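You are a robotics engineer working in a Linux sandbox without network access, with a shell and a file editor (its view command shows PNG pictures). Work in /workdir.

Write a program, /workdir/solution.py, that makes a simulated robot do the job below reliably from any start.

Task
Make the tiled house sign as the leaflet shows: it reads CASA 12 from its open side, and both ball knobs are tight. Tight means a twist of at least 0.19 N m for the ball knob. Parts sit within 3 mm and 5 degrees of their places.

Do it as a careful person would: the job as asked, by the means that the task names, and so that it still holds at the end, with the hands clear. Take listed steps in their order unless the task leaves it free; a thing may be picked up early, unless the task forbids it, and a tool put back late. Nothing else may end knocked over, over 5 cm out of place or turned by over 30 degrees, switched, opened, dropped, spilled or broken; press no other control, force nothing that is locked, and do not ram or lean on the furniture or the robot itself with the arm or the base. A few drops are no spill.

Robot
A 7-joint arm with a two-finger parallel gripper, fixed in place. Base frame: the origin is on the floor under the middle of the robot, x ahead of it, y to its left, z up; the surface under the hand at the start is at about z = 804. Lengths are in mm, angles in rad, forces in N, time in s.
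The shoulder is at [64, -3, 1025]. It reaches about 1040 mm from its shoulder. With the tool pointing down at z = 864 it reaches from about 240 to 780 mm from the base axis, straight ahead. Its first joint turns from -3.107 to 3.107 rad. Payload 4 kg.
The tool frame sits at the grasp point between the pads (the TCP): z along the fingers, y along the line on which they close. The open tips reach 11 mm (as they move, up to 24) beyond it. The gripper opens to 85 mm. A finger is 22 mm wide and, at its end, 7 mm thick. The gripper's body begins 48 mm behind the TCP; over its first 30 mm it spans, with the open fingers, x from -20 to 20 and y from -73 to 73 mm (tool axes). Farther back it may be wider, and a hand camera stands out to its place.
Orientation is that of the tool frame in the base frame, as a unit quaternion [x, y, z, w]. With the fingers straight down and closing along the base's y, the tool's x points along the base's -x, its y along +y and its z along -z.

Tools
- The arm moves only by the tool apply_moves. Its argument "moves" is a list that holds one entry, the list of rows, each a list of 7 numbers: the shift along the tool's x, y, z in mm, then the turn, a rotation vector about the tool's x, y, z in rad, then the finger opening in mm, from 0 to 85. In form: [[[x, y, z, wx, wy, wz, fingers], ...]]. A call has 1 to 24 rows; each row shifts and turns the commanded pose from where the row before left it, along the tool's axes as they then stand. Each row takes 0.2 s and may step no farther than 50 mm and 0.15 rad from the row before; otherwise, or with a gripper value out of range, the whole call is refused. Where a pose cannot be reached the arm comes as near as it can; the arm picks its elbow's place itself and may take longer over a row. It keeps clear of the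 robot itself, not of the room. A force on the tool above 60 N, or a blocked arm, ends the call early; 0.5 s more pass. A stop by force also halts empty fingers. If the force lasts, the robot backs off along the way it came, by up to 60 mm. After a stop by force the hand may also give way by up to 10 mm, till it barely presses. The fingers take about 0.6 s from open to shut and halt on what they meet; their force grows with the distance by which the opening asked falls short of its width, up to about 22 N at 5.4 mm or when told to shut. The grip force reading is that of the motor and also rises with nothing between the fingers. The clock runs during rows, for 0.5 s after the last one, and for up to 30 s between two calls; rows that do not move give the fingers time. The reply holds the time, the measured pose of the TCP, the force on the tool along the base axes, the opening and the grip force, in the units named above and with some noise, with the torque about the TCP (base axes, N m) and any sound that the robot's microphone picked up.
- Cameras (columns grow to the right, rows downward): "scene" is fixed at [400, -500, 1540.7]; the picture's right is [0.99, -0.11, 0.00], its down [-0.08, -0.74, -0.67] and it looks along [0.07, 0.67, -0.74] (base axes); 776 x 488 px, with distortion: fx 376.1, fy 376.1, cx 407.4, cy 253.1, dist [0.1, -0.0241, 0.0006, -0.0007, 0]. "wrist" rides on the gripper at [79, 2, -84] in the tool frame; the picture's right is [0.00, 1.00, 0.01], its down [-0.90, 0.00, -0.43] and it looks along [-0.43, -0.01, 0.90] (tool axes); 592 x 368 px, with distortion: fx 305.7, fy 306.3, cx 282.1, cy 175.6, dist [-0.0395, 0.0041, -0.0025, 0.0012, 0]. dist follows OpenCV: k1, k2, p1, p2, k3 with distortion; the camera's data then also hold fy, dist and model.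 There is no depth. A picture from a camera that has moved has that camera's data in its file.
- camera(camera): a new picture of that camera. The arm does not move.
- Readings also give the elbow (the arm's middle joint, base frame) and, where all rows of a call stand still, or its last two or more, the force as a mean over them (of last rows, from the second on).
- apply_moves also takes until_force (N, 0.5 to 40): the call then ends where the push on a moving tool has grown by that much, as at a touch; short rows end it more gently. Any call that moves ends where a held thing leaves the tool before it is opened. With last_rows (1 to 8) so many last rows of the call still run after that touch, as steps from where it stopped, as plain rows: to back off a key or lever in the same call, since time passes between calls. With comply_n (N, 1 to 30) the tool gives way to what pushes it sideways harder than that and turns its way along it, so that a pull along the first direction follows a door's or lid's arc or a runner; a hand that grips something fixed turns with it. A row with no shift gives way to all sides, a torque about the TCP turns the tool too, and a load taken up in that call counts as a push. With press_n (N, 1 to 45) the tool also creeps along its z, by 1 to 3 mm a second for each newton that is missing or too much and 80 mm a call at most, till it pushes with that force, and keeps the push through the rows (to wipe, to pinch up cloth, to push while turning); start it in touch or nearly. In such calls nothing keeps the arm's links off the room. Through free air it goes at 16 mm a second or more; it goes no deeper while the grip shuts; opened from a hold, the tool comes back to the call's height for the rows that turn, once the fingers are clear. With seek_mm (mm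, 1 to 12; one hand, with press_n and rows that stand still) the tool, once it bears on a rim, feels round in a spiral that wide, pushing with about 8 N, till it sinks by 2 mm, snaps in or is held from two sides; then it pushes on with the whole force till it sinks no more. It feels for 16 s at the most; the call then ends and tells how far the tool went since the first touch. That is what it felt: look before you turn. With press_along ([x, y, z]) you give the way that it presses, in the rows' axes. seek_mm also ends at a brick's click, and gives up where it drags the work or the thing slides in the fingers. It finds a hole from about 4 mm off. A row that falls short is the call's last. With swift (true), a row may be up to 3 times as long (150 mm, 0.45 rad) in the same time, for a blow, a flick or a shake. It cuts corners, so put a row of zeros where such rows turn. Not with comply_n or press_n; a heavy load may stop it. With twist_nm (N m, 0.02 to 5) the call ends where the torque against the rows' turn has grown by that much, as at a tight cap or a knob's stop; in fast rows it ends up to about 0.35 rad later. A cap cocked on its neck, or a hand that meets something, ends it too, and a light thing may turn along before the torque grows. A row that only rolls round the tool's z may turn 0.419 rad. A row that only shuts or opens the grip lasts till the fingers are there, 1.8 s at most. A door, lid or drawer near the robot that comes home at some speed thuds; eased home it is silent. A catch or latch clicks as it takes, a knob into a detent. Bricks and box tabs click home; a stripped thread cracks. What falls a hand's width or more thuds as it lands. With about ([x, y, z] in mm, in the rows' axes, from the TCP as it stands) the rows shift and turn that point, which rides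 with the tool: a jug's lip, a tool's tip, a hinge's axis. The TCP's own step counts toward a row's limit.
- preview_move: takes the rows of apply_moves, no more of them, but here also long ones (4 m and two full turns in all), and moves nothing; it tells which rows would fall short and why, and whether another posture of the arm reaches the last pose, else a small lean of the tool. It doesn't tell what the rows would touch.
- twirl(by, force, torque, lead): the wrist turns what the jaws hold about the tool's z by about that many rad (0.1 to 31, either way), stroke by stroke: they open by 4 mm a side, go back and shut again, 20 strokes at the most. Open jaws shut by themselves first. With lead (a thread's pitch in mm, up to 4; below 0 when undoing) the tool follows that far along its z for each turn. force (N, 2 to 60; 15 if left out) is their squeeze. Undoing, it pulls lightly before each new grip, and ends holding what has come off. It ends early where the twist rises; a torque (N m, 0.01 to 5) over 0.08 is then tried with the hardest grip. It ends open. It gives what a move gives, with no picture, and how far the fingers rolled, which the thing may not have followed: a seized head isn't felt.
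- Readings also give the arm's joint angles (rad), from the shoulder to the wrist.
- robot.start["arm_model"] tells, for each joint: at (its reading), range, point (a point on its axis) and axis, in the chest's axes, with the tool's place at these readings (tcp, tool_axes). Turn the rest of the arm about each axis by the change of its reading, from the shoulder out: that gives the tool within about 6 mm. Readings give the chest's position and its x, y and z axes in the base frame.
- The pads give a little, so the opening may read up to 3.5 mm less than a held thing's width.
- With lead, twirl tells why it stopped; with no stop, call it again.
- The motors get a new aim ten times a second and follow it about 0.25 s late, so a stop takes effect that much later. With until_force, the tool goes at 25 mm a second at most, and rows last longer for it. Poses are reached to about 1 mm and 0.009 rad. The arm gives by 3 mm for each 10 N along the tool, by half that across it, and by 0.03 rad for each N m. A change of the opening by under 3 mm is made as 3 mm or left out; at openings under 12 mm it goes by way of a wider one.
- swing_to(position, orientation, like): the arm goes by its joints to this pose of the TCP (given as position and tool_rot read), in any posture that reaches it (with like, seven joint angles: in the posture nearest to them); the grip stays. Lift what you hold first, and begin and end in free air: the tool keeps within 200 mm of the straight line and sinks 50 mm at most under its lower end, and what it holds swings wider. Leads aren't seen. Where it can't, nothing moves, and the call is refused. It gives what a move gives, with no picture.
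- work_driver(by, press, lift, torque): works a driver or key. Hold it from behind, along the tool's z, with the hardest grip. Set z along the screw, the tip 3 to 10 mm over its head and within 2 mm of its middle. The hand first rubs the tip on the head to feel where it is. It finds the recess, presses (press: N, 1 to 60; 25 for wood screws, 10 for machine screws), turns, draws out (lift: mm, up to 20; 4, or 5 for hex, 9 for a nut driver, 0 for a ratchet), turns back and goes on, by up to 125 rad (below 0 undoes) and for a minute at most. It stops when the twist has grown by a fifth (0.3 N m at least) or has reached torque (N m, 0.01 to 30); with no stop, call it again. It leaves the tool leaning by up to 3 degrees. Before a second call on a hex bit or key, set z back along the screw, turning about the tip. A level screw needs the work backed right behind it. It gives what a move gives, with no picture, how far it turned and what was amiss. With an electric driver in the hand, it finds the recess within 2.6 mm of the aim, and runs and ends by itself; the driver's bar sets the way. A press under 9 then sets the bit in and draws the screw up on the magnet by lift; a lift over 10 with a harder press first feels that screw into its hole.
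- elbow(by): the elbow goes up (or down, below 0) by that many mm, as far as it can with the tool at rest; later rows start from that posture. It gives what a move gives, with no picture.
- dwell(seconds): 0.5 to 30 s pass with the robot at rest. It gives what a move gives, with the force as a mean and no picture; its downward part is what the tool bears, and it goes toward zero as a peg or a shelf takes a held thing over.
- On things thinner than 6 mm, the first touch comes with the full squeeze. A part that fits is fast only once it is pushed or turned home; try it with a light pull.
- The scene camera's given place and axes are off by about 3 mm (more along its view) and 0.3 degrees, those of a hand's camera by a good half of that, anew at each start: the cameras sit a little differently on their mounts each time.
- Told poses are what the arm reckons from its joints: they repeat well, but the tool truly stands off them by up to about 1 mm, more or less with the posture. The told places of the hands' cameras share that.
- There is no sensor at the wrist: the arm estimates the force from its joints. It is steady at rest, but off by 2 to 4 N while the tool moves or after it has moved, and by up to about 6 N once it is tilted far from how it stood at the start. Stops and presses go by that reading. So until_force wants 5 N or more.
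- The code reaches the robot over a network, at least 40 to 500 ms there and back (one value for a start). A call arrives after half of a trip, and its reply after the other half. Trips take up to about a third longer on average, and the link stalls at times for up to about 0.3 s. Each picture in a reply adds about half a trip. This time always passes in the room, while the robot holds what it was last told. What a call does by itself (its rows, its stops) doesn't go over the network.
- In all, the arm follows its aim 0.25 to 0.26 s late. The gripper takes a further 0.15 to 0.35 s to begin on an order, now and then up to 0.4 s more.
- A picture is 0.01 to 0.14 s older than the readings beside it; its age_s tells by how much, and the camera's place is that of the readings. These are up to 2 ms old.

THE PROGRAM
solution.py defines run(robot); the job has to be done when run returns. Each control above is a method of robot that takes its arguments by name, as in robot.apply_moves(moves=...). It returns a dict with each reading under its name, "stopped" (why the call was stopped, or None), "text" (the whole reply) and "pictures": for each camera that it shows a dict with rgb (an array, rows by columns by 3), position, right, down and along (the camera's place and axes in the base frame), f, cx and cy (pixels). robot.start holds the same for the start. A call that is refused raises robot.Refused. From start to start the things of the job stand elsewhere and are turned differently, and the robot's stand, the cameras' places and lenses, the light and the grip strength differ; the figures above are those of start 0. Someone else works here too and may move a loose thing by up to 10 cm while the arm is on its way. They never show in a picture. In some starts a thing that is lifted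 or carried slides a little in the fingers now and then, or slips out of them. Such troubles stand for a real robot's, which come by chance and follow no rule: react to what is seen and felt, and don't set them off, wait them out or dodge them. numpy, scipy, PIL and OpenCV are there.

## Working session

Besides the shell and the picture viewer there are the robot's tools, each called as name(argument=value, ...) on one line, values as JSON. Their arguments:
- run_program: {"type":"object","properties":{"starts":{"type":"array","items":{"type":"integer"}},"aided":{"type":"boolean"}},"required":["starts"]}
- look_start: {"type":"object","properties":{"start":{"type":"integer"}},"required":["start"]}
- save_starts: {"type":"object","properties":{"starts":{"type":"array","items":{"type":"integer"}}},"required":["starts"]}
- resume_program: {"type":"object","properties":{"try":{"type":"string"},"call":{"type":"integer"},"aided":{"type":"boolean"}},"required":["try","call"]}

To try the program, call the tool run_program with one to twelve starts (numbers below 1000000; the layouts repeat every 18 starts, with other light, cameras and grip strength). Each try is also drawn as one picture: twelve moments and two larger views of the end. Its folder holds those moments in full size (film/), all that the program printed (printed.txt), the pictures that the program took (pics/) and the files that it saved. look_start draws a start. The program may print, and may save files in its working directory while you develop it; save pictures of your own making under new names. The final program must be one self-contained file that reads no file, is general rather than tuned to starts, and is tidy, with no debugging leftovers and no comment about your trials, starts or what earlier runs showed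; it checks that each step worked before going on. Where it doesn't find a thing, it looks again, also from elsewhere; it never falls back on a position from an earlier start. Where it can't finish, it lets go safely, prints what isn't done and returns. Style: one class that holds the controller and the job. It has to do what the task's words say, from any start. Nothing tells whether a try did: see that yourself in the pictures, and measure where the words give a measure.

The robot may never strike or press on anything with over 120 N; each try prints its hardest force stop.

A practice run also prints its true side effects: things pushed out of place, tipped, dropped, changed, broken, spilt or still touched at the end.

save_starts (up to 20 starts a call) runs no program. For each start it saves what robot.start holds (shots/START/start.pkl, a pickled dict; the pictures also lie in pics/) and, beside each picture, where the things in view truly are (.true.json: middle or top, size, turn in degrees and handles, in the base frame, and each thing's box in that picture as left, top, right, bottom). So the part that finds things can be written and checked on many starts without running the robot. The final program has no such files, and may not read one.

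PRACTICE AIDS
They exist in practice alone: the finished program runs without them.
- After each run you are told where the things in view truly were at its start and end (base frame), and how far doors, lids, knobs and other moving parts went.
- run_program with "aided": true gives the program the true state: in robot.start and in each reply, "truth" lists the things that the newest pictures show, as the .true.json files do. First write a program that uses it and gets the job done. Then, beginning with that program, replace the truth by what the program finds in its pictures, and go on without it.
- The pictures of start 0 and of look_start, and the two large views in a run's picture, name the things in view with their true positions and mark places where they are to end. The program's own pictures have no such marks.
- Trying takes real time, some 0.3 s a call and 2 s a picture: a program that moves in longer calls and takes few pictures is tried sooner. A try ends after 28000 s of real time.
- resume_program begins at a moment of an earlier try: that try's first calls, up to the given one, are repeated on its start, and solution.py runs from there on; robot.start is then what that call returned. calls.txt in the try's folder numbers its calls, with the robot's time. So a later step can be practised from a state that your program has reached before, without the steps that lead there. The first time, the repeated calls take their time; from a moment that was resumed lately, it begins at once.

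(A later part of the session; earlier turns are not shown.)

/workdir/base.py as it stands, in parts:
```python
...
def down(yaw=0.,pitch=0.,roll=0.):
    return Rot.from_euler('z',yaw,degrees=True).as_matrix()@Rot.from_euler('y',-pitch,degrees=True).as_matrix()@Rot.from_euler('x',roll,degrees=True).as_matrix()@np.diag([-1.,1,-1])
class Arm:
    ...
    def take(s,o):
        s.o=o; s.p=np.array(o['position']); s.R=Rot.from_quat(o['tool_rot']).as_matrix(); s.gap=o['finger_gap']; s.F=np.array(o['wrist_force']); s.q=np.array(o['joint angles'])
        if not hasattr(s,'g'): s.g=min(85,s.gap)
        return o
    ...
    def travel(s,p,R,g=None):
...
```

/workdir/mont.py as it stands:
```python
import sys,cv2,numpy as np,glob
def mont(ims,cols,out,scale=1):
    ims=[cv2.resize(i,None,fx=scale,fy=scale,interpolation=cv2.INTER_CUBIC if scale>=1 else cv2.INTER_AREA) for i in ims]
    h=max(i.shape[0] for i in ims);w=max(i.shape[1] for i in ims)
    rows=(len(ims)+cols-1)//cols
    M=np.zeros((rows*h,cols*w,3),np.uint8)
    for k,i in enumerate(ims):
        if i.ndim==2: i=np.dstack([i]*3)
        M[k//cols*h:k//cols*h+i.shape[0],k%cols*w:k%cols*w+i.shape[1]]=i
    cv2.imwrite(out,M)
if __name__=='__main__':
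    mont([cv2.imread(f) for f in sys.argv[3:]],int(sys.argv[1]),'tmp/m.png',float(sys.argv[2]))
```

View /workdir/tmp/m.png

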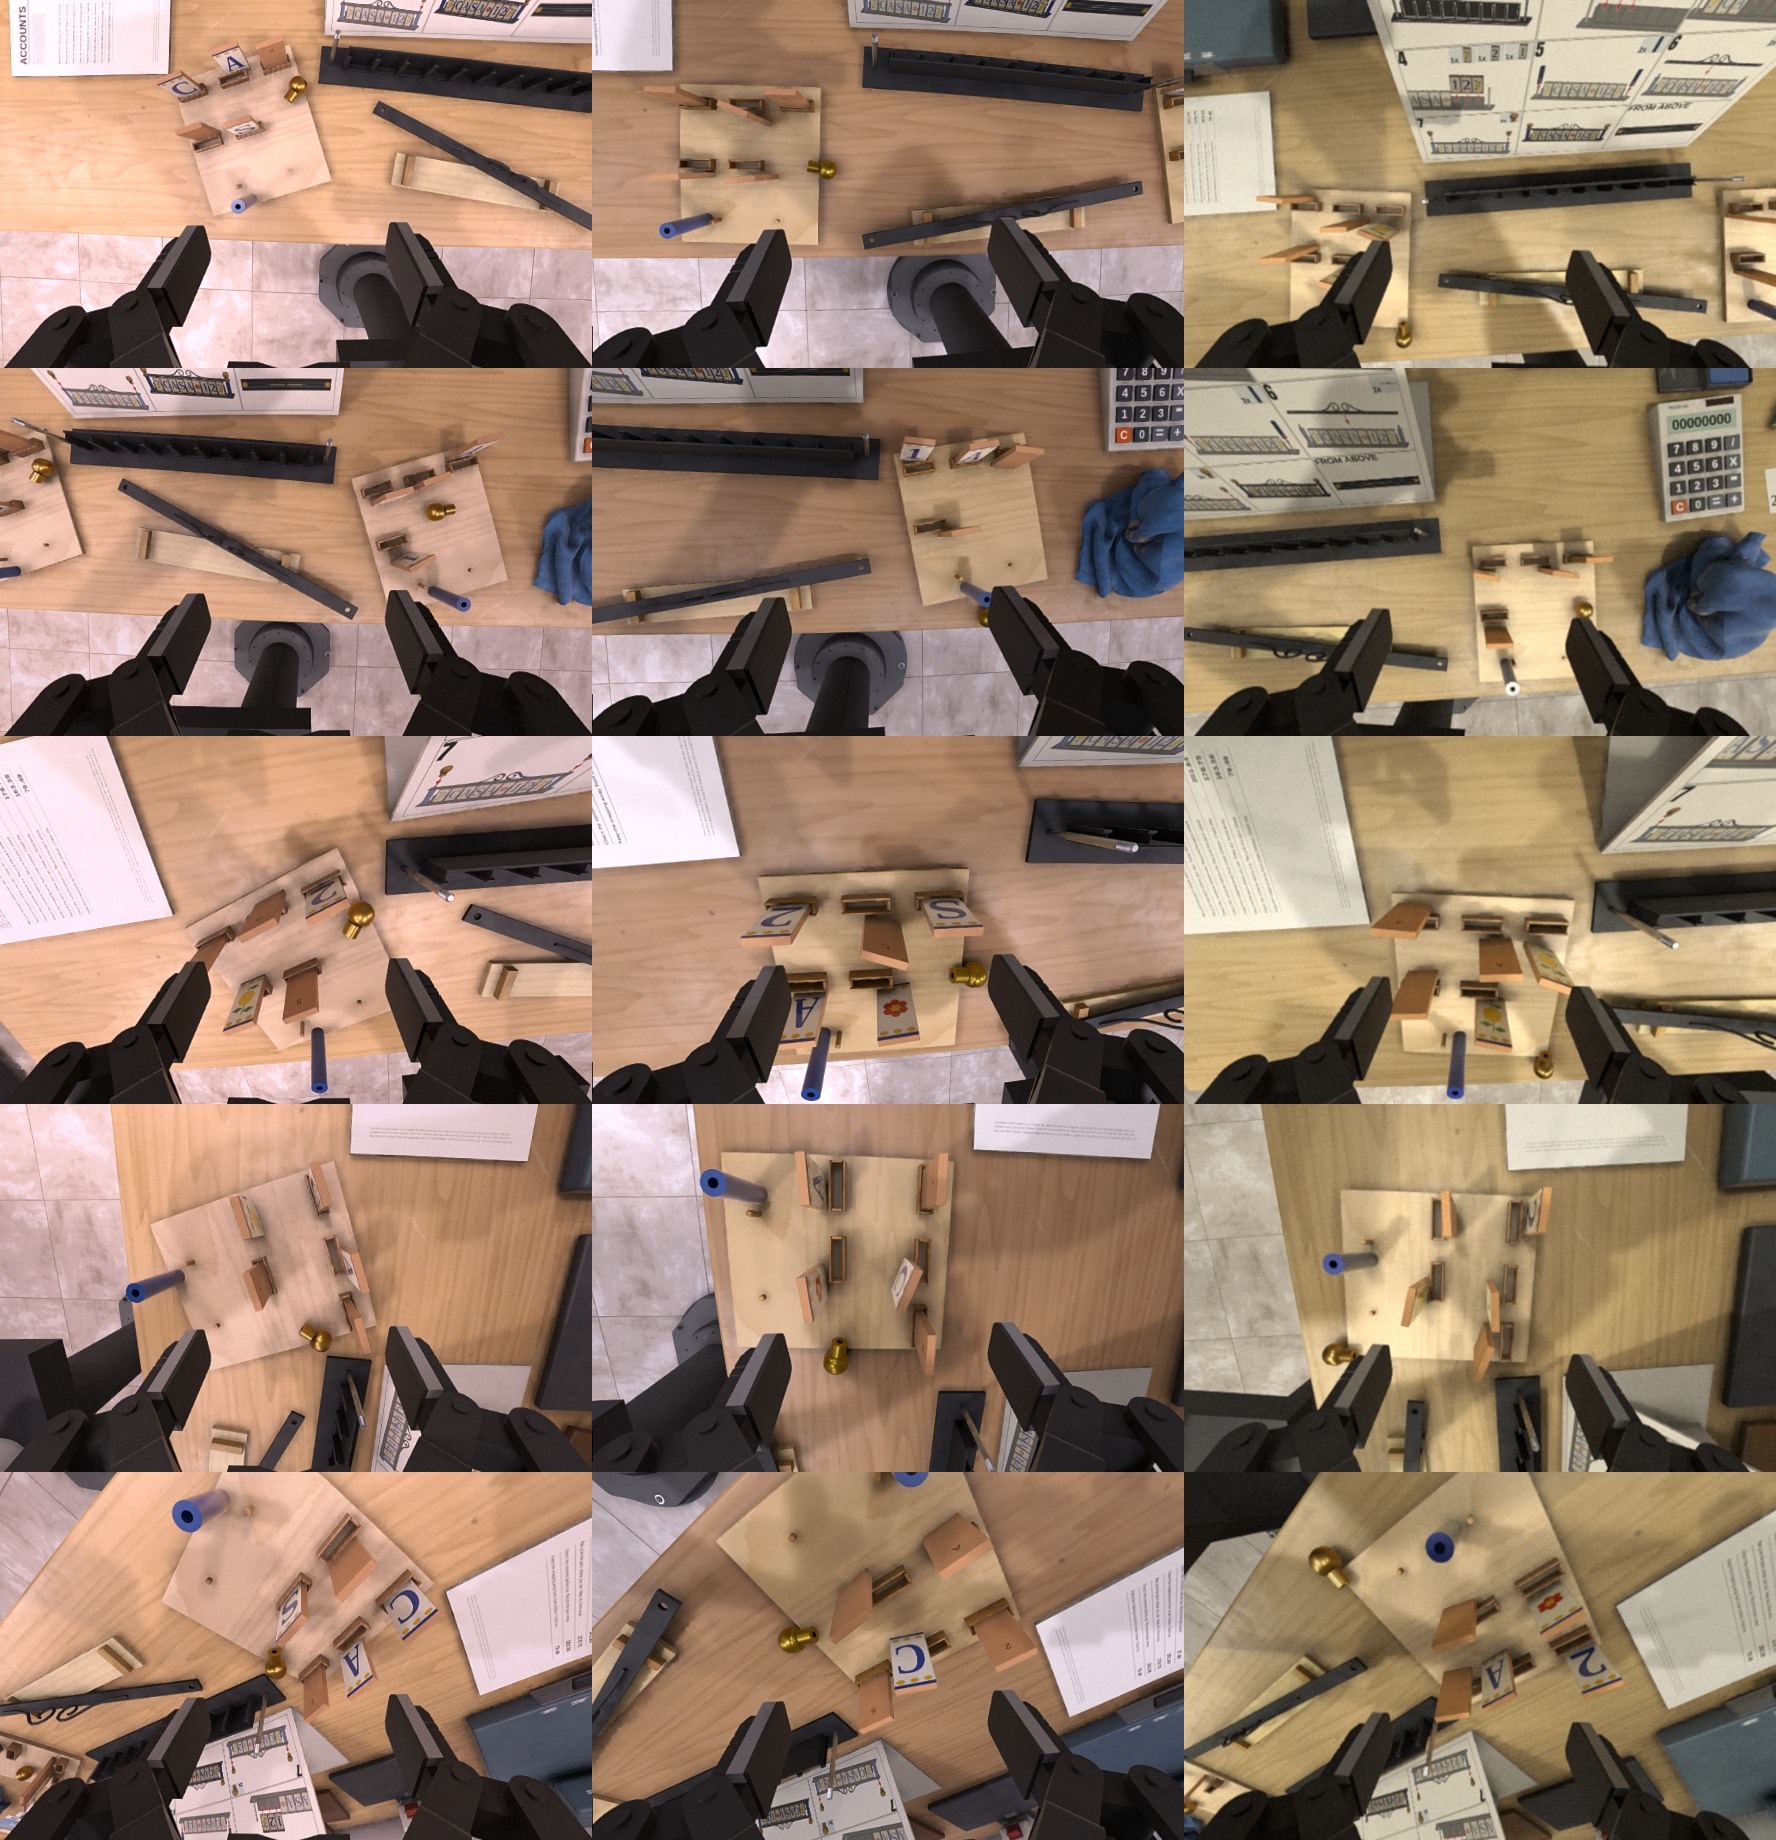

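```bash
cd /workdir; cat > vis0.py <<'EOF'
import numpy as np, cv2, pickle
from types import SimpleNamespace as Thing
from scipy.spatial.transform import Rotation as Rot
from scipy.optimize import least_squares
def unit(v):
    v=np.asarray(v,float); return v/np.linalg.norm(v,axis=-1,keepdims=True)
def rot(v): return Rot.from_rotvec(v).as_matrix()
def rotvec(R): return Rot.from_matrix(R).as_rotvec()
def make_view(o,fix=np.zeros(6)):
    w=o['pictures']['wrist']; pose=o.get('pose',o)
    A=Rot.from_matrix(np.array([w['right'],w['down'],w['along']]).T).as_matrix()
    v=Thing(rgb=w['rgb'],c0=np.array(w['position'],float),A0=A,K=np.array([[w['f'],0,w['cx']],[0,w['fy'],w['cy']],[0,0,1]]),dist=np.array(w['dist'],float),
      p=np.array(pose['position']),R=Rot.from_quat(pose['tool_rot']).as_matrix(),gap=pose['finger_gap'],q=pose['joint angles'])
    mount(v,fix); return v
def mount(v,fix):
    v.c=v.c0+v.A0@fix[:3]; v.A=v.A0@rot(fix[3:])
def project(v,P):
    X=(np.asarray(P,float)-v.c)@v.A; z=np.maximum(X[...,2],1e-3); x=X[...,0]/z; y=X[...,1]/z
    k1,k2,p1,p2,k3=v.dist; r=np.minimum(x*x+y*y,3); s=1+r*(k1+r*(k2+r*k3))
    return np.stack([(x*s+2*p1*x*y+p2*(r+2*x*x))*v.K[0,0]+v.K[0,2],(y*s+p1*(r+2*y*y)+2*p2*x*y)*v.K[1,1]+v.K[1,2]],-1)
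def norm_rays(v,uv):
    n=cv2.undistortPoints(np.asarray(uv,float).reshape(-1,1,2),v.K,v.dist).reshape(-1,2)
    return unit(np.c_[n,np.ones(len(n))])
def rays(v,uv): return norm_rays(v,uv)@v.A.T
def onplane(v,uv,z):
    r=rays(v,uv); return v.c+r*((z-v.c[2])/r[:,2])[:,None]
def warp(v,P,img=None,interp=cv2.INTER_LINEAR):
    uv=project(v,P).astype(np.float32)
    return cv2.remap(v.rgb if img is None else img,uv[...,0],uv[...,1],interp)
def load(path): return pickle.load(open(path+'/shots.pkl','rb'))
EOF
cat > cal0.py <<'EOF'
from vis0 import *
import sys,itertools
def feats(v):
    g=cv2.cvtColor(v.rgb,cv2.COLOR_RGB2GRAY)
    k,d=cv2.SIFT_create(1500,contrastThreshold=.008).detectAndCompute(g,None)
    v.uv=np.array([x.pt for x in k])-.25; v.des=d; v.n=norm_rays(v,v.uv)
def cal(path,verbose=True,skip=('hover','g8','g6','g4','g2','g1','g7','g0')):
    d=load(path); names=[k for k in d if not k.startswith(skip)]; V=[make_view(d[k]) for k in names]
    for v in V: feats(v)
    I=[];J=[];N1=[];N2=[]
    bf=cv2.BFMatcher()
    for i,j in itertools.combinations(range(len(V)),2):
        a,b=V[i],V[j]
        if not 25<np.linalg.norm(a.c-b.c)<420: continue
        m=[(x.queryIdx,x.trainIdx) for x,y in bf.knnMatch(a.des,b.des,2) if x.distance<.7*y.distance]
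        if len(m)<8: continue
        m=np.array(m); r1=a.n[m[:,0]]@a.A.T; r2=b.n[m[:,1]]@b.A.T
        n=np.cross(r1,r2); nn=np.linalg.norm(n,axis=1); B=b.c-a.c
        gap=n@B/nn; t1=(np.cross(B,r2)*n).sum(1)/nn**2; z=a.c[2]+t1*r1[:,2]
        ok=(abs(gap)<9)&(z>770)&(z<1000)&(t1>100)&(t1<650)&(nn>.1)
        if ok.sum()<8: continue
        m=m[ok][:: max(1,ok.sum()//60)]
        I+=[i]*len(m);J+=[j]*len(m);N1.append(a.n[m[:,0]]);N2.append(b.n[m[:,1]])
    I=np.array(I);J=np.array(J);N1=np.vstack(N1);N2=np.vstack(N2)
    C0=np.array([v.c0 for v in V]);A0=np.array([v.A0 for v in V])
    def geo(x,off=None):
        C=C0+A0@x[:3]; A=A0@rot(x[3:6]/1000)
        if off is not None: C=C+off[:,:3]; A=rot(off[:,3:]/1000)@A
        r1=np.einsum('nij,nj->ni',A[I],N1); r2=np.einsum('nij,nj->ni',A[J],N2); B=C[J]-C[I]
        n=np.cross(r1,r2); nn=np.linalg.norm(n,axis=1)
        t1=(np.cross(B,r2)*n).sum(1)/nn**2; t2=(np.cross(B,r1)*n).sum(1)/nn**2
        z=(C[I,2]+t1*r1[:,2]+C[J,2]+t2*r2[:,2])/2
        return (n*B).sum(1)/nn,z,nn,np.hypot(t1,t2)/350
    def res(x,off=None):
        g,z,nn,s=geo(x,off); return np.r_[g/s,((z-x[6])*nn/s)[pl],x[:3]/1.5*.4,x[3:6]/3*.4]
    pl=np.zeros(len(I),bool); x=least_squares(res,np.zeros(7),loss='soft_l1',f_scale=.5).x
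    g,z,nn,s=geo(x); zs=np.arange(780,825,.25); h=np.array([np.exp(-(z-a)**2/2).sum() for a in zs])
    pk=[i for i in range(1,len(zs)-1) if h[i]>=h[i-1] and h[i]>=h[i+1] and h[i]>.4*h.max()]
    x[6]=zs[pk[0]]; pl=(abs(z-x[6])<2.5)&(nn>.25)
    x=least_squares(res,x,loss='cauchy',f_scale=.5).x
    zt=[t for t in d['start']['truth'] if t['name']=='sign frame'][0]['foot_top_z'][0]
    g,z,nn,s=geo(x)
    print(path,len(I),pl.sum(),np.round(x,2),'true z',zt,'mad',np.median(abs(g/s)).round(3))
    f=lambda y:np.r_[res(y[:7],y[7:].reshape(-1,6)),y[7:]*.4/.6]
    y=least_squares(f,np.r_[x,np.zeros(6*len(V))],loss='soft_l1',f_scale=.4,max_nfev=25).x
    off=y[7:].reshape(-1,6); g,z,nn,s=geo(y[:7],off)
    print('   with offsets',np.round(y[:7],2),'mad',np.median(abs(g/s)).round(3),'std',off.std(0).round(2))
    if verbose:
        for k,o in zip(names,off): print('    ',k,o.round(2))
    for v,o in zip(V,off):
        mount(v,np.r_[y[:3],y[3:6]/1000]); v.c=v.c+o[:3]; v.A=rot(o[3:]/1000)@v.A
    return dict(zip(names,V)),y[:7]
if __name__=='__main__':
    for p in sys.argv[1:]:
        r=cal(p,p.endswith('t0')); pickle.dump(r,open(p+'/cal.pkl','wb'))
EOF
time python3 cal0.py runs/007_start0 runs/008_start1 runs/008_start2 runs/008_start3
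```

```text
runs/007_start0 1265 58 [-2.0100e+00  5.0000e-02 -4.5000e-01 -1.8800e+00  4.3300e+00 -3.8000e-01
  8.0371e+02] true z 804.0 mad 0.241
   with offsets [-1.2800e+00  3.3000e-01 -4.2000e-01 -1.2200e+00  1.4500e+00  6.3000e-01
  8.0375e+02] mad 0.17 std [0.34 0.39 0.61 0.29 2.45 0.29]
     start [ 0.4   1.12 -0.24  0.55  0.16  0.01]
     a [ 0.29 -0.16  0.1   0.22  0.19  0.18]
     b [ 0.52  0.17 -0.39  0.01  0.02 -0.07]
     c [-0.13  0.15 -0.45 -0.12  0.01  0.12]
     d [-0.01  0.12 -0.03  0.34 -0.02  0.04]
     e [-0.08 -0.2  -0.08  0.12 -0.71 -0.54]
     f [-0.07  0.13 -0.1  -0.09  1.61  0.1 ]
     g [-0.64 -0.09  0.39 -0.01 -0.02 -0.17]
     h [-0.51 -0.22  0.12  0.22 -0.82 -0.18]
     i [ 0.08  0.55  0.17 -0.14  0.1  -0.09]
     j [ 0.02 -0.29 -0.25  0.04 -0.11  0.21]
     k [ 0.5  -0.36  2.14 -0.78  9.3   0.03]
     l [-0.06 -0.44 -0.08  0.18 -0.37  0.83]
     m [-0.36  0.06  0.16 -0.06 -0.02  0.12]
runs/008_start1 1288 216 [-1.0100e+00  4.1000e-01  3.6000e-01  1.6000e-01  3.6000e-01 -8.6000e-01
  8.0792e+02] true z 809.0 mad 0.344
   with offsets [-1.0500e+00  3.7000e-01  4.0000e-02  1.6000e-01  2.3000e-01 -6.2000e-01
  8.0823e+02] mad 0.32 std [0.2  0.27 0.48 0.65 0.26 0.35]
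runs/008_start2 1008 150 [-1.6400e+00 -8.9000e-01  3.7900e+00 -4.4000e-01  1.8000e+00 -3.6800e+00
  7.9751e+02] true z 799.0 mad 0.416
   with offsets [-9.6000e-01  8.2000e-01  1.5200e+00  2.8300e+00  6.3000e-01 -3.3900e+00
  8.0006e+02] mad 0.298 std [0.32 0.37 0.65 0.99 0.42 0.67]
runs/008_start3 840 55 [-2.2400e+00 -3.4000e-01  1.2400e+00 -1.0900e+00  1.6700e+00 -1.1100e+00
  7.9889e+02] true z 799.0 mad 0.381
   with offsets [-2.2500e+00  1.2000e-01  4.8000e-01  7.0000e-02  1.8600e+00 -2.0400e+00
  7.9973e+02] mad 0.309 std [0.32 0.31 0.39 0.47 0.23 0.47]
real	0m14.771s
user	0m25.055s
sys	0m0.834s
```

```bash
cd /workdir
cat > g1.py <<'EOF'
from vis0 import *
from mont import mont
V,x=pickle.load(open('runs/007_start0/cal.pkl','rb')); z0=x[6]
def W(P,f): return np.asarray(P,float)@rot([0,0,f[2]]).T+[f[0],f[1],z0]
def prof(v,P,T,w=4):
    uv=project(v,P); t=unit(project(v,P+T*.5)-uv); n=np.c_[-t[:,1],t[:,0]]
    s=np.arange(-w,w+.01,.25); g=v.rgb.astype(np.float32).mean(2)
    Q=(uv[:,None]+s[None,:,None]*n[:,None]).astype(np.float32)
    I=cv2.remap(g,Q[...,0],Q[...,1],cv2.INTER_CUBIC); d=abs(I[:,4:]-I[:,:-4]); k=d.argmax(1)
    ok=(d.max(1)>8)&(uv>5).all(1)&(uv<[586,362]).all(1)
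    return uv+n*s[2:-2][k][:,None],n,ok
def model(y,v):
    L,Wd,h=y[3:6]; c=(v.c-[y[0],y[1],z0])@rot([0,0,y[2]]); P=[];T=[]
    for sg in(1,-1):
        t=np.linspace(-.97,.97,60) ; P.append(np.c_[t*L/2,0*t+sg*Wd/2,0*t+(h if c[1]*sg<28 else 0)]);T.append(np.tile([1,0,0],(60,1)))
        t=np.linspace(-.9,.9,20); P.append(np.c_[0*t+sg*L/2,t*Wd/2,0*t+(h if c[0]*sg<212 else 0)]);T.append(np.tile([0,1,0],(20,1)))
    return W(np.vstack(P),y),np.vstack(T)@rot([0,0,y[2]]).T
y=np.array([596,167,np.radians(-83),424,56,6])
for w in(5,3,2):
    M={k:prof(v,*model(y,v),w) for k,v in V.items()}
    y=least_squares(lambda y:np.concatenate([((project(V[k],model(y,V[k])[0])-q)*n).sum(1)[ok] for k,(q,n,ok) in M.items()]),y,loss='cauchy',f_scale=.4,x_scale=[1,1,.01,1,1,1]).x
    print(y.round(3))
pickle.dump(y,open('tmp/fr0.pkl','wb'))
def ortho(v,fn,a0,a1,b0,b1,s=8,gam=.5,grid=5):
    a,b=np.meshgrid(np.arange(a0,a1,1/s),np.arange(b1,b0,-1/s))
    im=warp(v,W(np.stack(fn(a,b),-1),y),interp=cv2.INTER_CUBIC)[:,:,::-1]
    im=np.clip(400*(im/255.)**gam-40,0,255).astype(np.uint8).copy()
    for t in range(int(np.ceil(a0/grid))*grid,int(a1),grid):
        X=int((t-a0)*s); cv2.line(im,(X,0),(X,6),(0,255,0),1)
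        if t%10==0: cv2.putText(im,str(t),(X-10,18),0,.35,(0,255,0))
        for u in range(int(np.ceil(b0/grid))*grid,int(b1),grid): im[min(int((b1-u)*s),len(im)-1),X]=(0,255,255)
    for u in range(int(np.ceil(b0/grid))*grid,int(b1),grid):
        Y=int((b1-u)*s); cv2.line(im,(0,Y),(6,Y),(0,255,0),1); cv2.putText(im,str(u),(8,Y+4),0,.35,(0,255,0))
    return im
if __name__=='__main__':
    for k,v in V.items(): print(k,((v.c-[y[0],y[1],z0])@rot([0,0,y[2]])).round())
    # height of the wall top by agreement between views
    for name,(a0,a1,b0,b1) in dict(wall=(-60,60,2,10),flange=(-65,65,-10,-2)).items():
        out=[]
        for z in np.arange(44,66,1.):
            a,b=np.meshgrid(np.arange(a0,a1,.25),np.arange(b0,b1,.25))
            I=[cv2.GaussianBlur(warp(V[k],W(np.stack([a,b,0*a+z],-1),y)).astype(np.float32).mean(2),(0,0),1) for k in 'ijlm']
            I=[np.log(i+3) for i in I]; I=[np.hypot(*np.gradient(i)) for i in I]
            out.append((z,round(float(np.corrcoef([i.ravel() for i in I]).mean()),2)))
        print(name,[(int(a),b) for a,b in out])
EOF
python3 g1.py
```

```text
[596.216 166.646  -1.448 423.621  55.75    5.645]
[596.221 166.647  -1.448 423.639  55.746   5.665]
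[596.219 166.658  -1.448 423.651  55.751   5.645]
start [-207. -331.  354.]
a [-70.  -1. 219.]
b [-232.    1.  218.]
c [-150.   81.  219.]
d [-152. -162.  181.]
e [-133.   -2.  237.]
f [ 69.   0. 218.]
g [151.  17. 235.]
h [231.  -2. 219.]
i [ -1.  12. 186.]
j [ 37.  -1. 186.]
k [ 61. -96. 161.]
l [  -1. -149.  131.]
m [  2.  29. 376.]
wall [(44, 0.27), (45, 0.26), (46, 0.27), (47, 0.26), (48, 0.25), (49, 0.27), (50, 0.26), (51, 0.22), (52, 0.35), (53, 0.24), (54, 0.19), (55, 0.26), (56, 0.21), (57, 0.22), (58, 0.22), (59, 0.21), (60, 0.21), (61, 0.23), (62, 0.26), (63, 0.26), (64, 0.26), (65, 0.28)]
flange [(44, 0.48), (45, 0.49), (46, 0.49), (47, 0.49), (48, 0.5), (49, 0.52), (50, 0.55), (51, 0.59), (52, 0.54), (53, 0.52), (54, 0.51), (55, 0.49), (56, 0.55), (57, 0.4), (58, 0.42), (59, 0.53), (60, 0.4), (61, 0.32), (62, 0.35), (63, 0.4), (64, 0.42), (65, 0.45)]
```

```bash
cd /workdir; cat > g2.py <<'EOF'
from g1 import *
top=lambda z:(lambda a,b:[a,b,0*a+z])
front=lambda yy:(lambda a,b:[a,0*a+yy,b])
ims=[ortho(V['i'],top(51),-70,70,-15,15,11),ortho(V['j'],top(51),-70,70,-15,15,11),ortho(V['l'],top(51),-70,70,-15,15,11),ortho(V['l'],front(-6),-70,70,0,70,11)]
cv2.imwrite('tmp/m.png',np.vstack(ims))
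EOF
python3 g2.py >/dev/null
```

```text
(no output)
```

View /workdir/tmp/m.png

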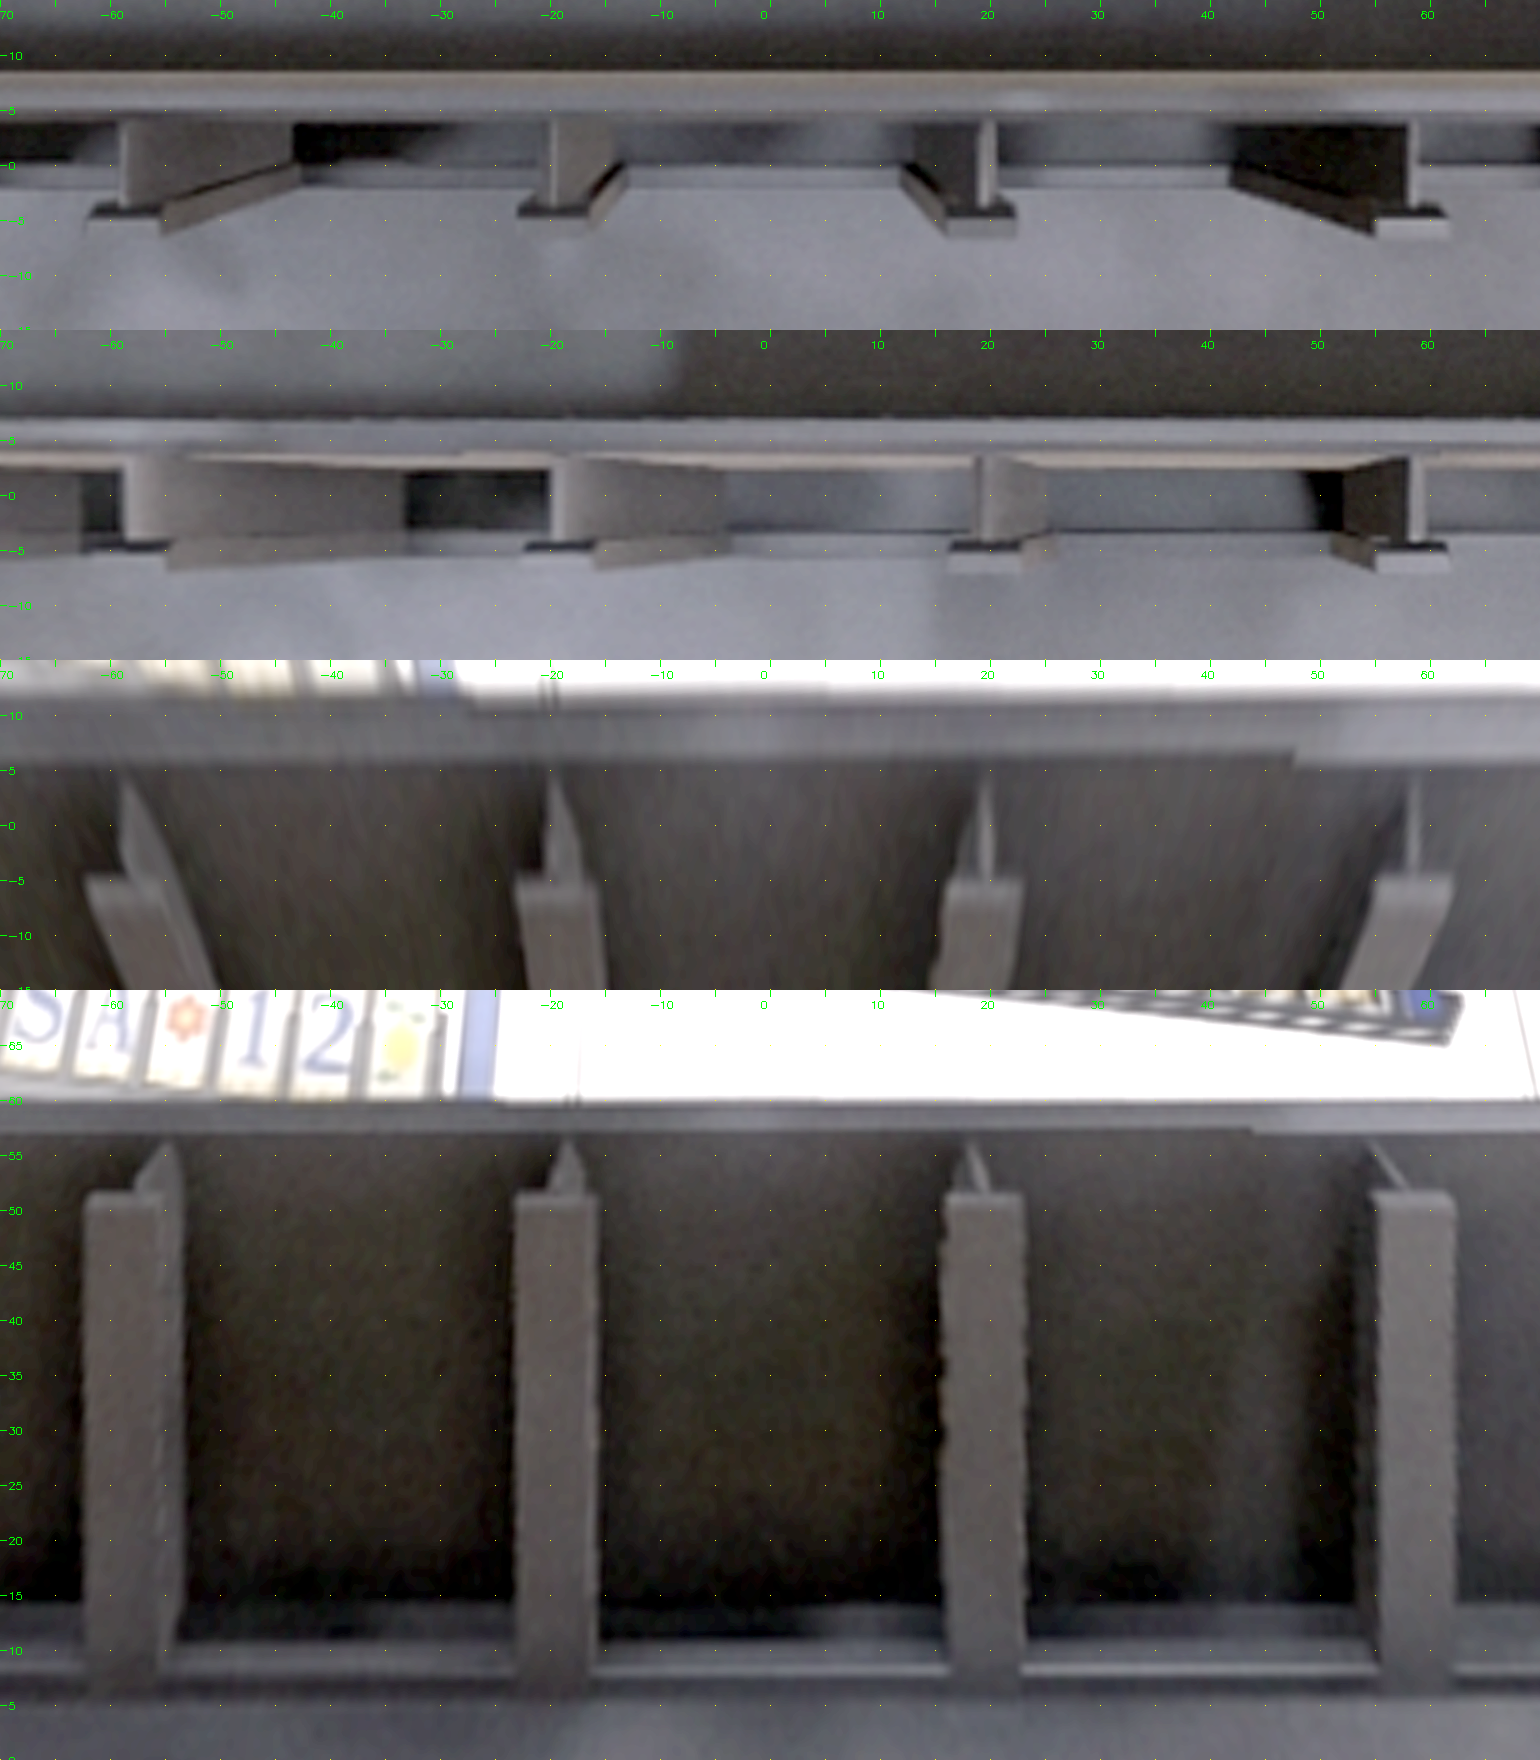

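```bash
cd /workdir
cat > g2.py <<'EOF'
from g1 import *
import g1
top=lambda z:(lambda a,b:[a,b,0*a+z])
front=lambda yy:(lambda a,b:[a,0*a+yy,b])
side=lambda xx:(lambda a,b:[0*a+xx,a,b])
ims=[ortho(V['d'],front(0),-215,-170,0,110,7,.8),ortho(V['c'],front(0),-215,-170,0,110,7,.8),ortho(V['a'],side(-197),-15,15,0,110,7,.8),ortho(V['f'],side(197),-15,15,0,110,7,.8),
 np.vstack([ortho(V['b'],top(100),-215,-180,-11,11,14,.8),ortho(V['h'],top(100),180,215,-11,11,14,.8),ortho(V['g'],top(100),180,215,-5,6,14,.8)])]
cv2.imwrite('tmp/m.png',np.hstack(ims))
d=load('runs/007_start0')
mont([(255*(d[k]['pictures']['wrist']['rgb'][150:,:,::-1]/255.)**.6).astype(np.uint8) for k in ['g85','g40','g26','g18','g7','g0']],2,'tmp/m2.png',1.3)
EOF
python3 g2.py >/dev/null
```

```text
(no output)
```

View /workdir/tmp/m.png

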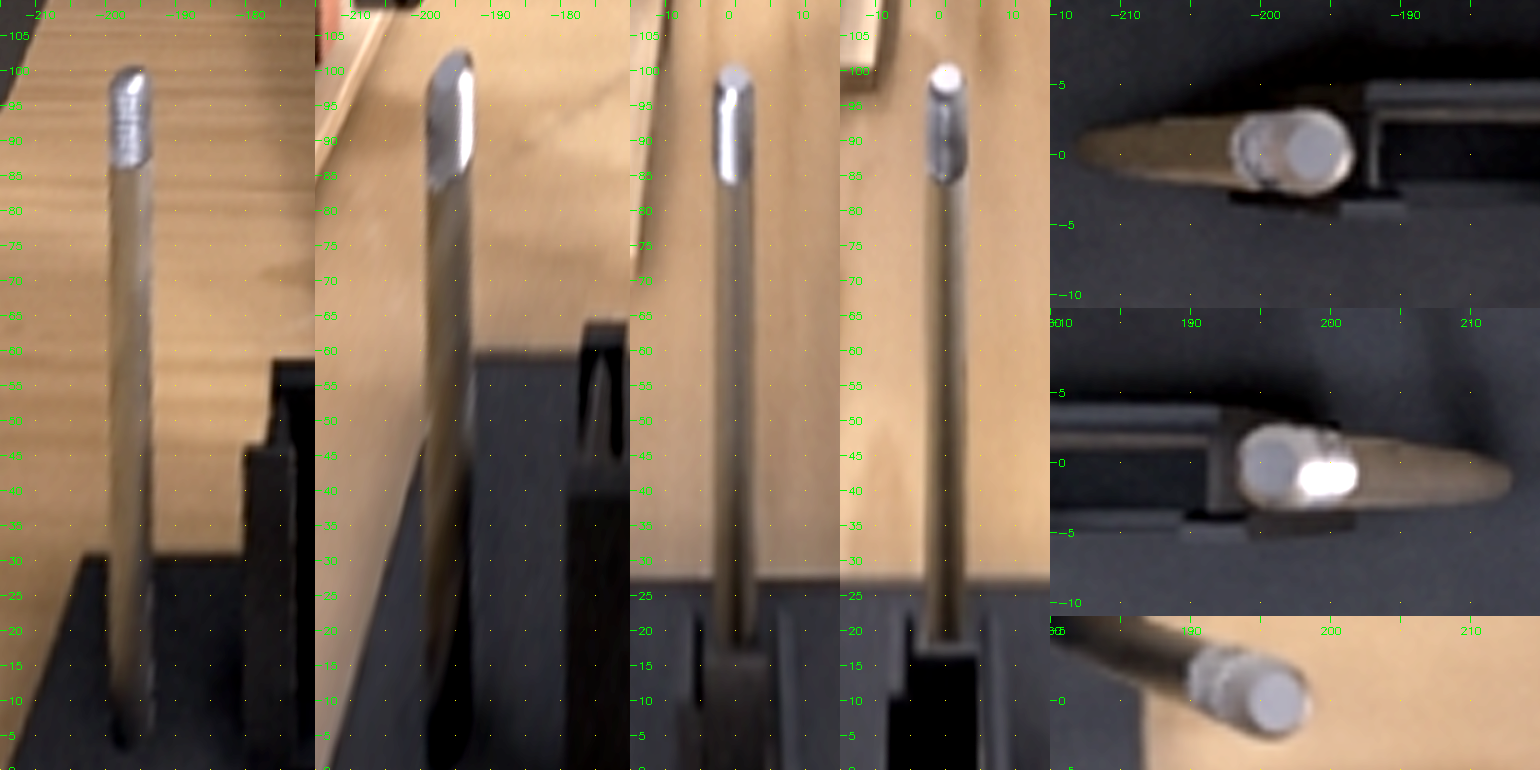

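View /workdir/tmp/m2.png

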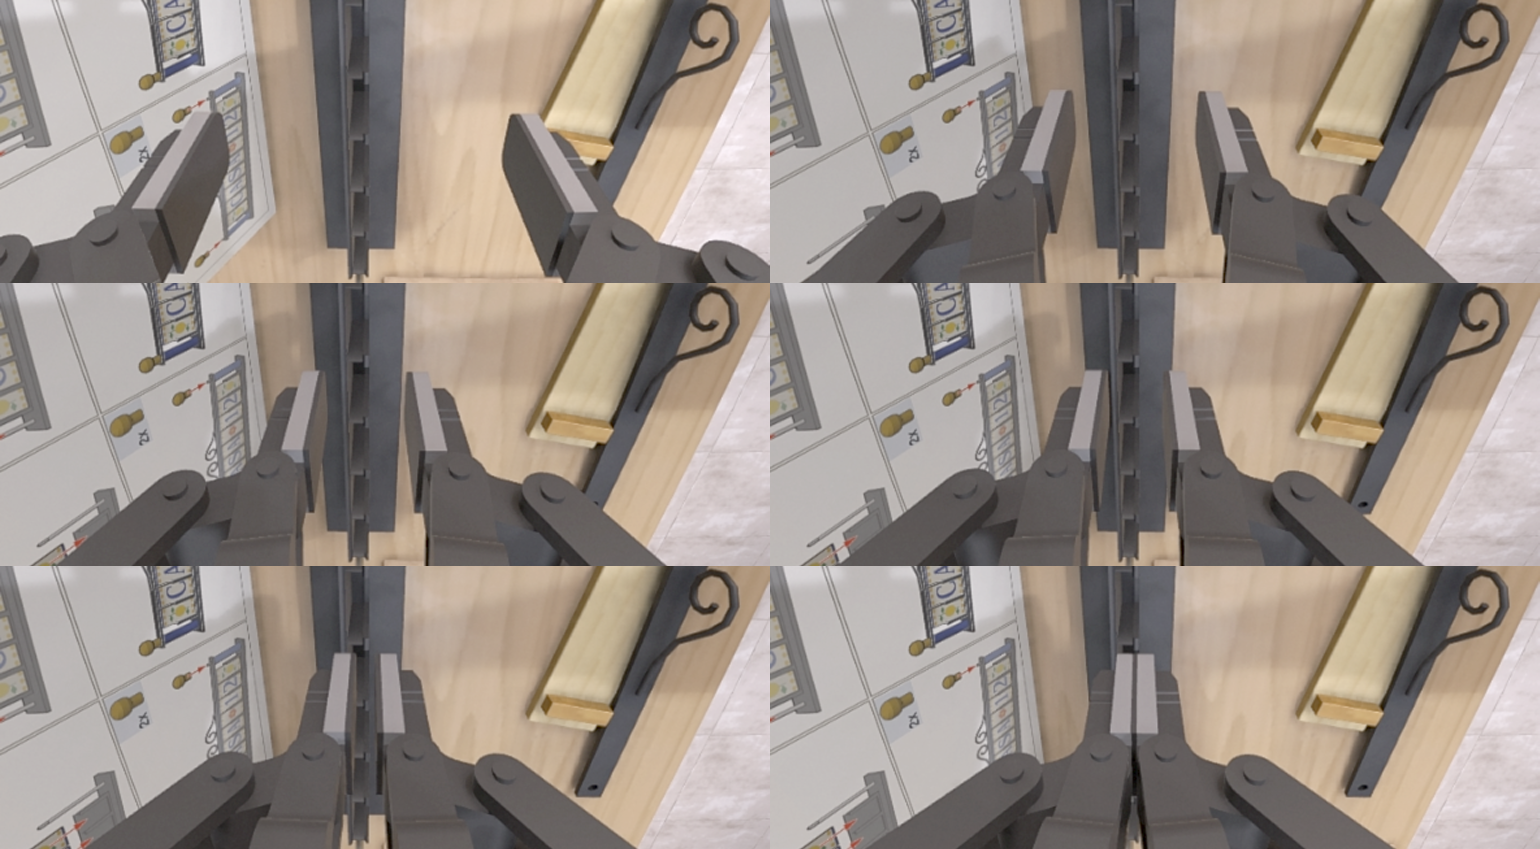

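```bash
cd /workdir
cat > g3.py <<'EOF'
from vis0 import *
from mont import mont
def ortho(v,O,R,fn,a0,a1,b0,b1,s=8,gam=.7,grid=5):
    a,b=np.meshgrid(np.arange(a0,a1,1/s),np.arange(b1,b0,-1/s))
    im=warp(v,np.stack(fn(a,b),-1)@R.T+O,interp=cv2.INTER_CUBIC)[:,:,::-1]
    im=np.clip(280*(im/255.)**gam,0,255).astype(np.uint8).copy()
    for t in range(int(np.ceil(a0/grid))*grid,int(a1),grid):
        X=int((t-a0)*s); cv2.line(im,(X,0),(X,6),(0,255,0),1)
        if t%10==0: cv2.putText(im,str(t),(X-10,18),0,.35,(0,255,0))
        for u in range(int(np.ceil(b0/grid))*grid,int(b1),grid): im[min(int((b1-u)*s),len(im)-1),X]=(0,255,255)
    for u in range(int(np.ceil(b0/grid))*grid,int(b1),grid):
        Y=int((b1-u)*s); cv2.line(im,(0,Y),(6,Y),(0,255,0),1); cv2.putText(im,str(u),(8,Y+4),0,.35,(0,255,0))
    return im
top=lambda z:(lambda a,b:[a,b,0*a+z])
front=lambda yy:(lambda a,b:[a,0*a+yy,b])
def prof(v,P,T,w=4):
    uv=project(v,P); t=unit(project(v,P+T*.5)-uv); n=np.c_[-t[:,1],t[:,0]]
    s=np.arange(-w,w+.01,.25); g=v.rgb.astype(np.float32).mean(2)
    Q=(uv[:,None]+s[None,:,None]*n[:,None]).astype(np.float32)
    I=cv2.remap(g,Q[...,0],Q[...,1],cv2.INTER_CUBIC); d=abs(I[:,4:]-I[:,:-4]); k=d.argmax(1)
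    ok=(d.max(1)>8)&(uv>5).all(1)&(uv<[586,230]).all(1)
    return uv+n*s[2:-2][k][:,None],n,ok
if __name__=='__main__':
    V,x=pickle.load(open('runs/007_start0/cal.pkl','rb'))
    fix=np.r_[x[:3],x[3:6]/1000]
    d=load('runs/004_start0')
    for k in('r0','r1','k0','k1','k2'):
        d[k]['pose']=dict(position=[0,0,0],tool_rot=[0,1,0,0],finger_gap=85,**{'joint angles':0}); V[k]=make_view(d[k],fix)
    RR=lambda y:rot([0,0,y[3]])@rot([0,y[4],0])@rot([y[5],0,0])
    def model(y,v):
        L,Wd,h=y[6:9]; c=(v.c-y[:3])@RR(y); P=[];T=[]
        for sg in(1,-1):
            t=np.linspace(-.97,.97,60) ; P.append(np.c_[t*L/2,0*t+sg*Wd/2,0*t+(h if c[1]*sg<10 else 0)]);T.append(np.tile([1,0,0],(60,1)))
            t=np.linspace(-.8,.8,10); P.append(np.c_[0*t+sg*L/2,t*Wd/2,0*t+(h if c[0]*sg<208 else 0)]);T.append(np.tile([0,1,0],(10,1)))
        return np.vstack(P)@RR(y).T+y[:3],np.vstack(T)@RR(y).T
    y=np.array([416,124,818,np.radians(96),.05,0,416,20,5])
    for w in(8,5,3,2):
        M={k:prof(v,*model(y,v),w) for k,v in V.items()}
        y=least_squares(lambda y:np.concatenate([((project(V[k],model(y,V[k])[0])-q)*n).sum(1)[ok] for k,(q,n,ok) in M.items()]),y,loss='cauchy',f_scale=.4,x_scale=[1,1,1,.01,.01,.01,1,1,1]).x
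    print(y.round(3))
    O,R=y[:3],RR(y)
    for k in('r0','r1','k0','k1','k2','c'): print(k,((V[k].c-O)@R).round())
    A=ortho(V['r0'],O,R,front(0),-105,55,-5,48,9)
    B=np.hstack([ortho(V[k],O,R,top(5),*r,-13,13,9) for k,r in(('r0',(-215,-175)),('r1',(175,215)),('k0',(175,215)),('k2',(175,215)))])
    C=np.hstack([ortho(V[k],[402,425,825],rot([0,0,np.radians(51+90)]),top(0),-25,28,-17,17,9) for k in('k1','k2','start')])
    C=np.pad(C,((0,0),(0,1440-C.shape[1]),(0,0)))
    cv2.imwrite('tmp/m.png',np.vstack([A,B,C]))
EOF
python3 g3.py
```

```text
[4.16334e+02 1.23069e+02 8.17699e+02 1.67300e+00 4.90000e-02 7.00000e-03
 4.16023e+02 1.99490e+01 4.18400e+00]
r0 [-144.  120.  196.]
r1 [ 34.  27. 174.]
k0 [113.  64. 154.]
k1 [228. 142. 203.]
k2 [108. -23. 245.]
c [ 166. -260.  215.]
```

View /workdir/tmp/m.png

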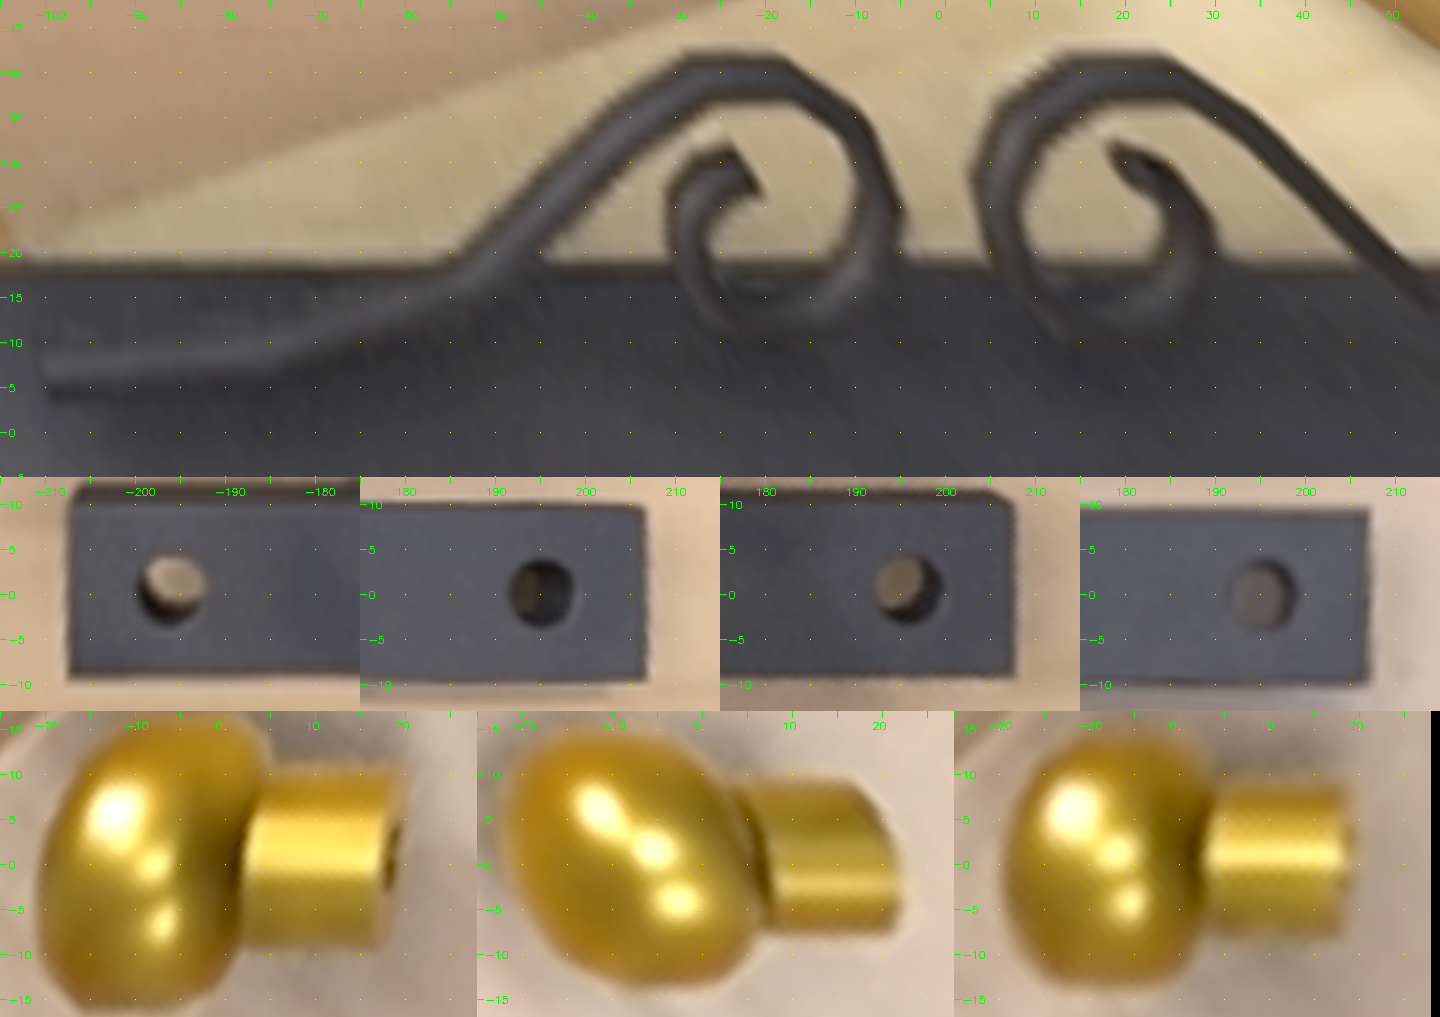

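```bash
cd /workdir
cat base.py > solution.py; cat >> solution.py <<'EOF'
def run(robot):
    a=Arm(robot); f=open('log.txt','w')
    p=np.array([560,160,1000.]);R=down(135)
    a.travel(p,R)
    def do(tag,rows,**kw):
        p0,R0,t0=a.p,a.R,a.o['time_s']
        a.take(robot.apply_moves(moves=[[list(map(float,r))+[85] for r in rows]],**kw))
        print(tag,'dtool',np.round(R.T@(a.p-p0),1),'dbase',np.round(a.p-p0,1),'drot',np.round(1000*rotvec(R0.T@a.R)),'t %.1f'%(a.o['time_s']-t0),file=f)
    do('zero',[[0]*6])
    for k in range(5): do('x.4',[[.4,0,0,0,0,0]])
    for d in(1.5,2,2.5,3,3.5,-3.3,-4.1): do('x%s'%d,[[d,0,0,0,0,0]])
    for k in range(4): do('wig x.3',[[4,0,0,0,0,0],[-3.7,0,0,0,0,0]])
    for k in range(4): do('rz.003',[[0,0,0,0,0,.003]])
    for d in(.015,.025,.033,-.027): do('rz%s'%d,[[0,0,0,0,0,d]])
    for k in range(4): do('wig rz.003',[[0,0,0,0,0,.033],[0,0,0,0,0,-.03]])
    for k in range(4): do('wig all .3 .003',[[4,4,-4,.033,.033,.033],[-3.7,-3.7,4.3,-.03,-.03,-.03]])
    do('down',[[0,0,10,0,0,0]]*2)
    do('down',[[0,0,10,0,0,0]]*2,until_force=6)
    do('down',[[0,0,1,0,0,0]]*10,until_force=6)
    t=a.o['time_s'];p0=a.p; a.take(robot.elbow(by=-60)); print(a.q,a.o['time_s']-t,a.p-p0,file=f)
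    t=a.o['time_s'];p0=a.p; a.take(robot.elbow(by=200)); print(a.q,a.o['time_s']-t,a.p-p0,file=f); print(list(a.o),a.o['text'][-400:],file=f)
    f.close()
EOF
```

```text
(no output)
```

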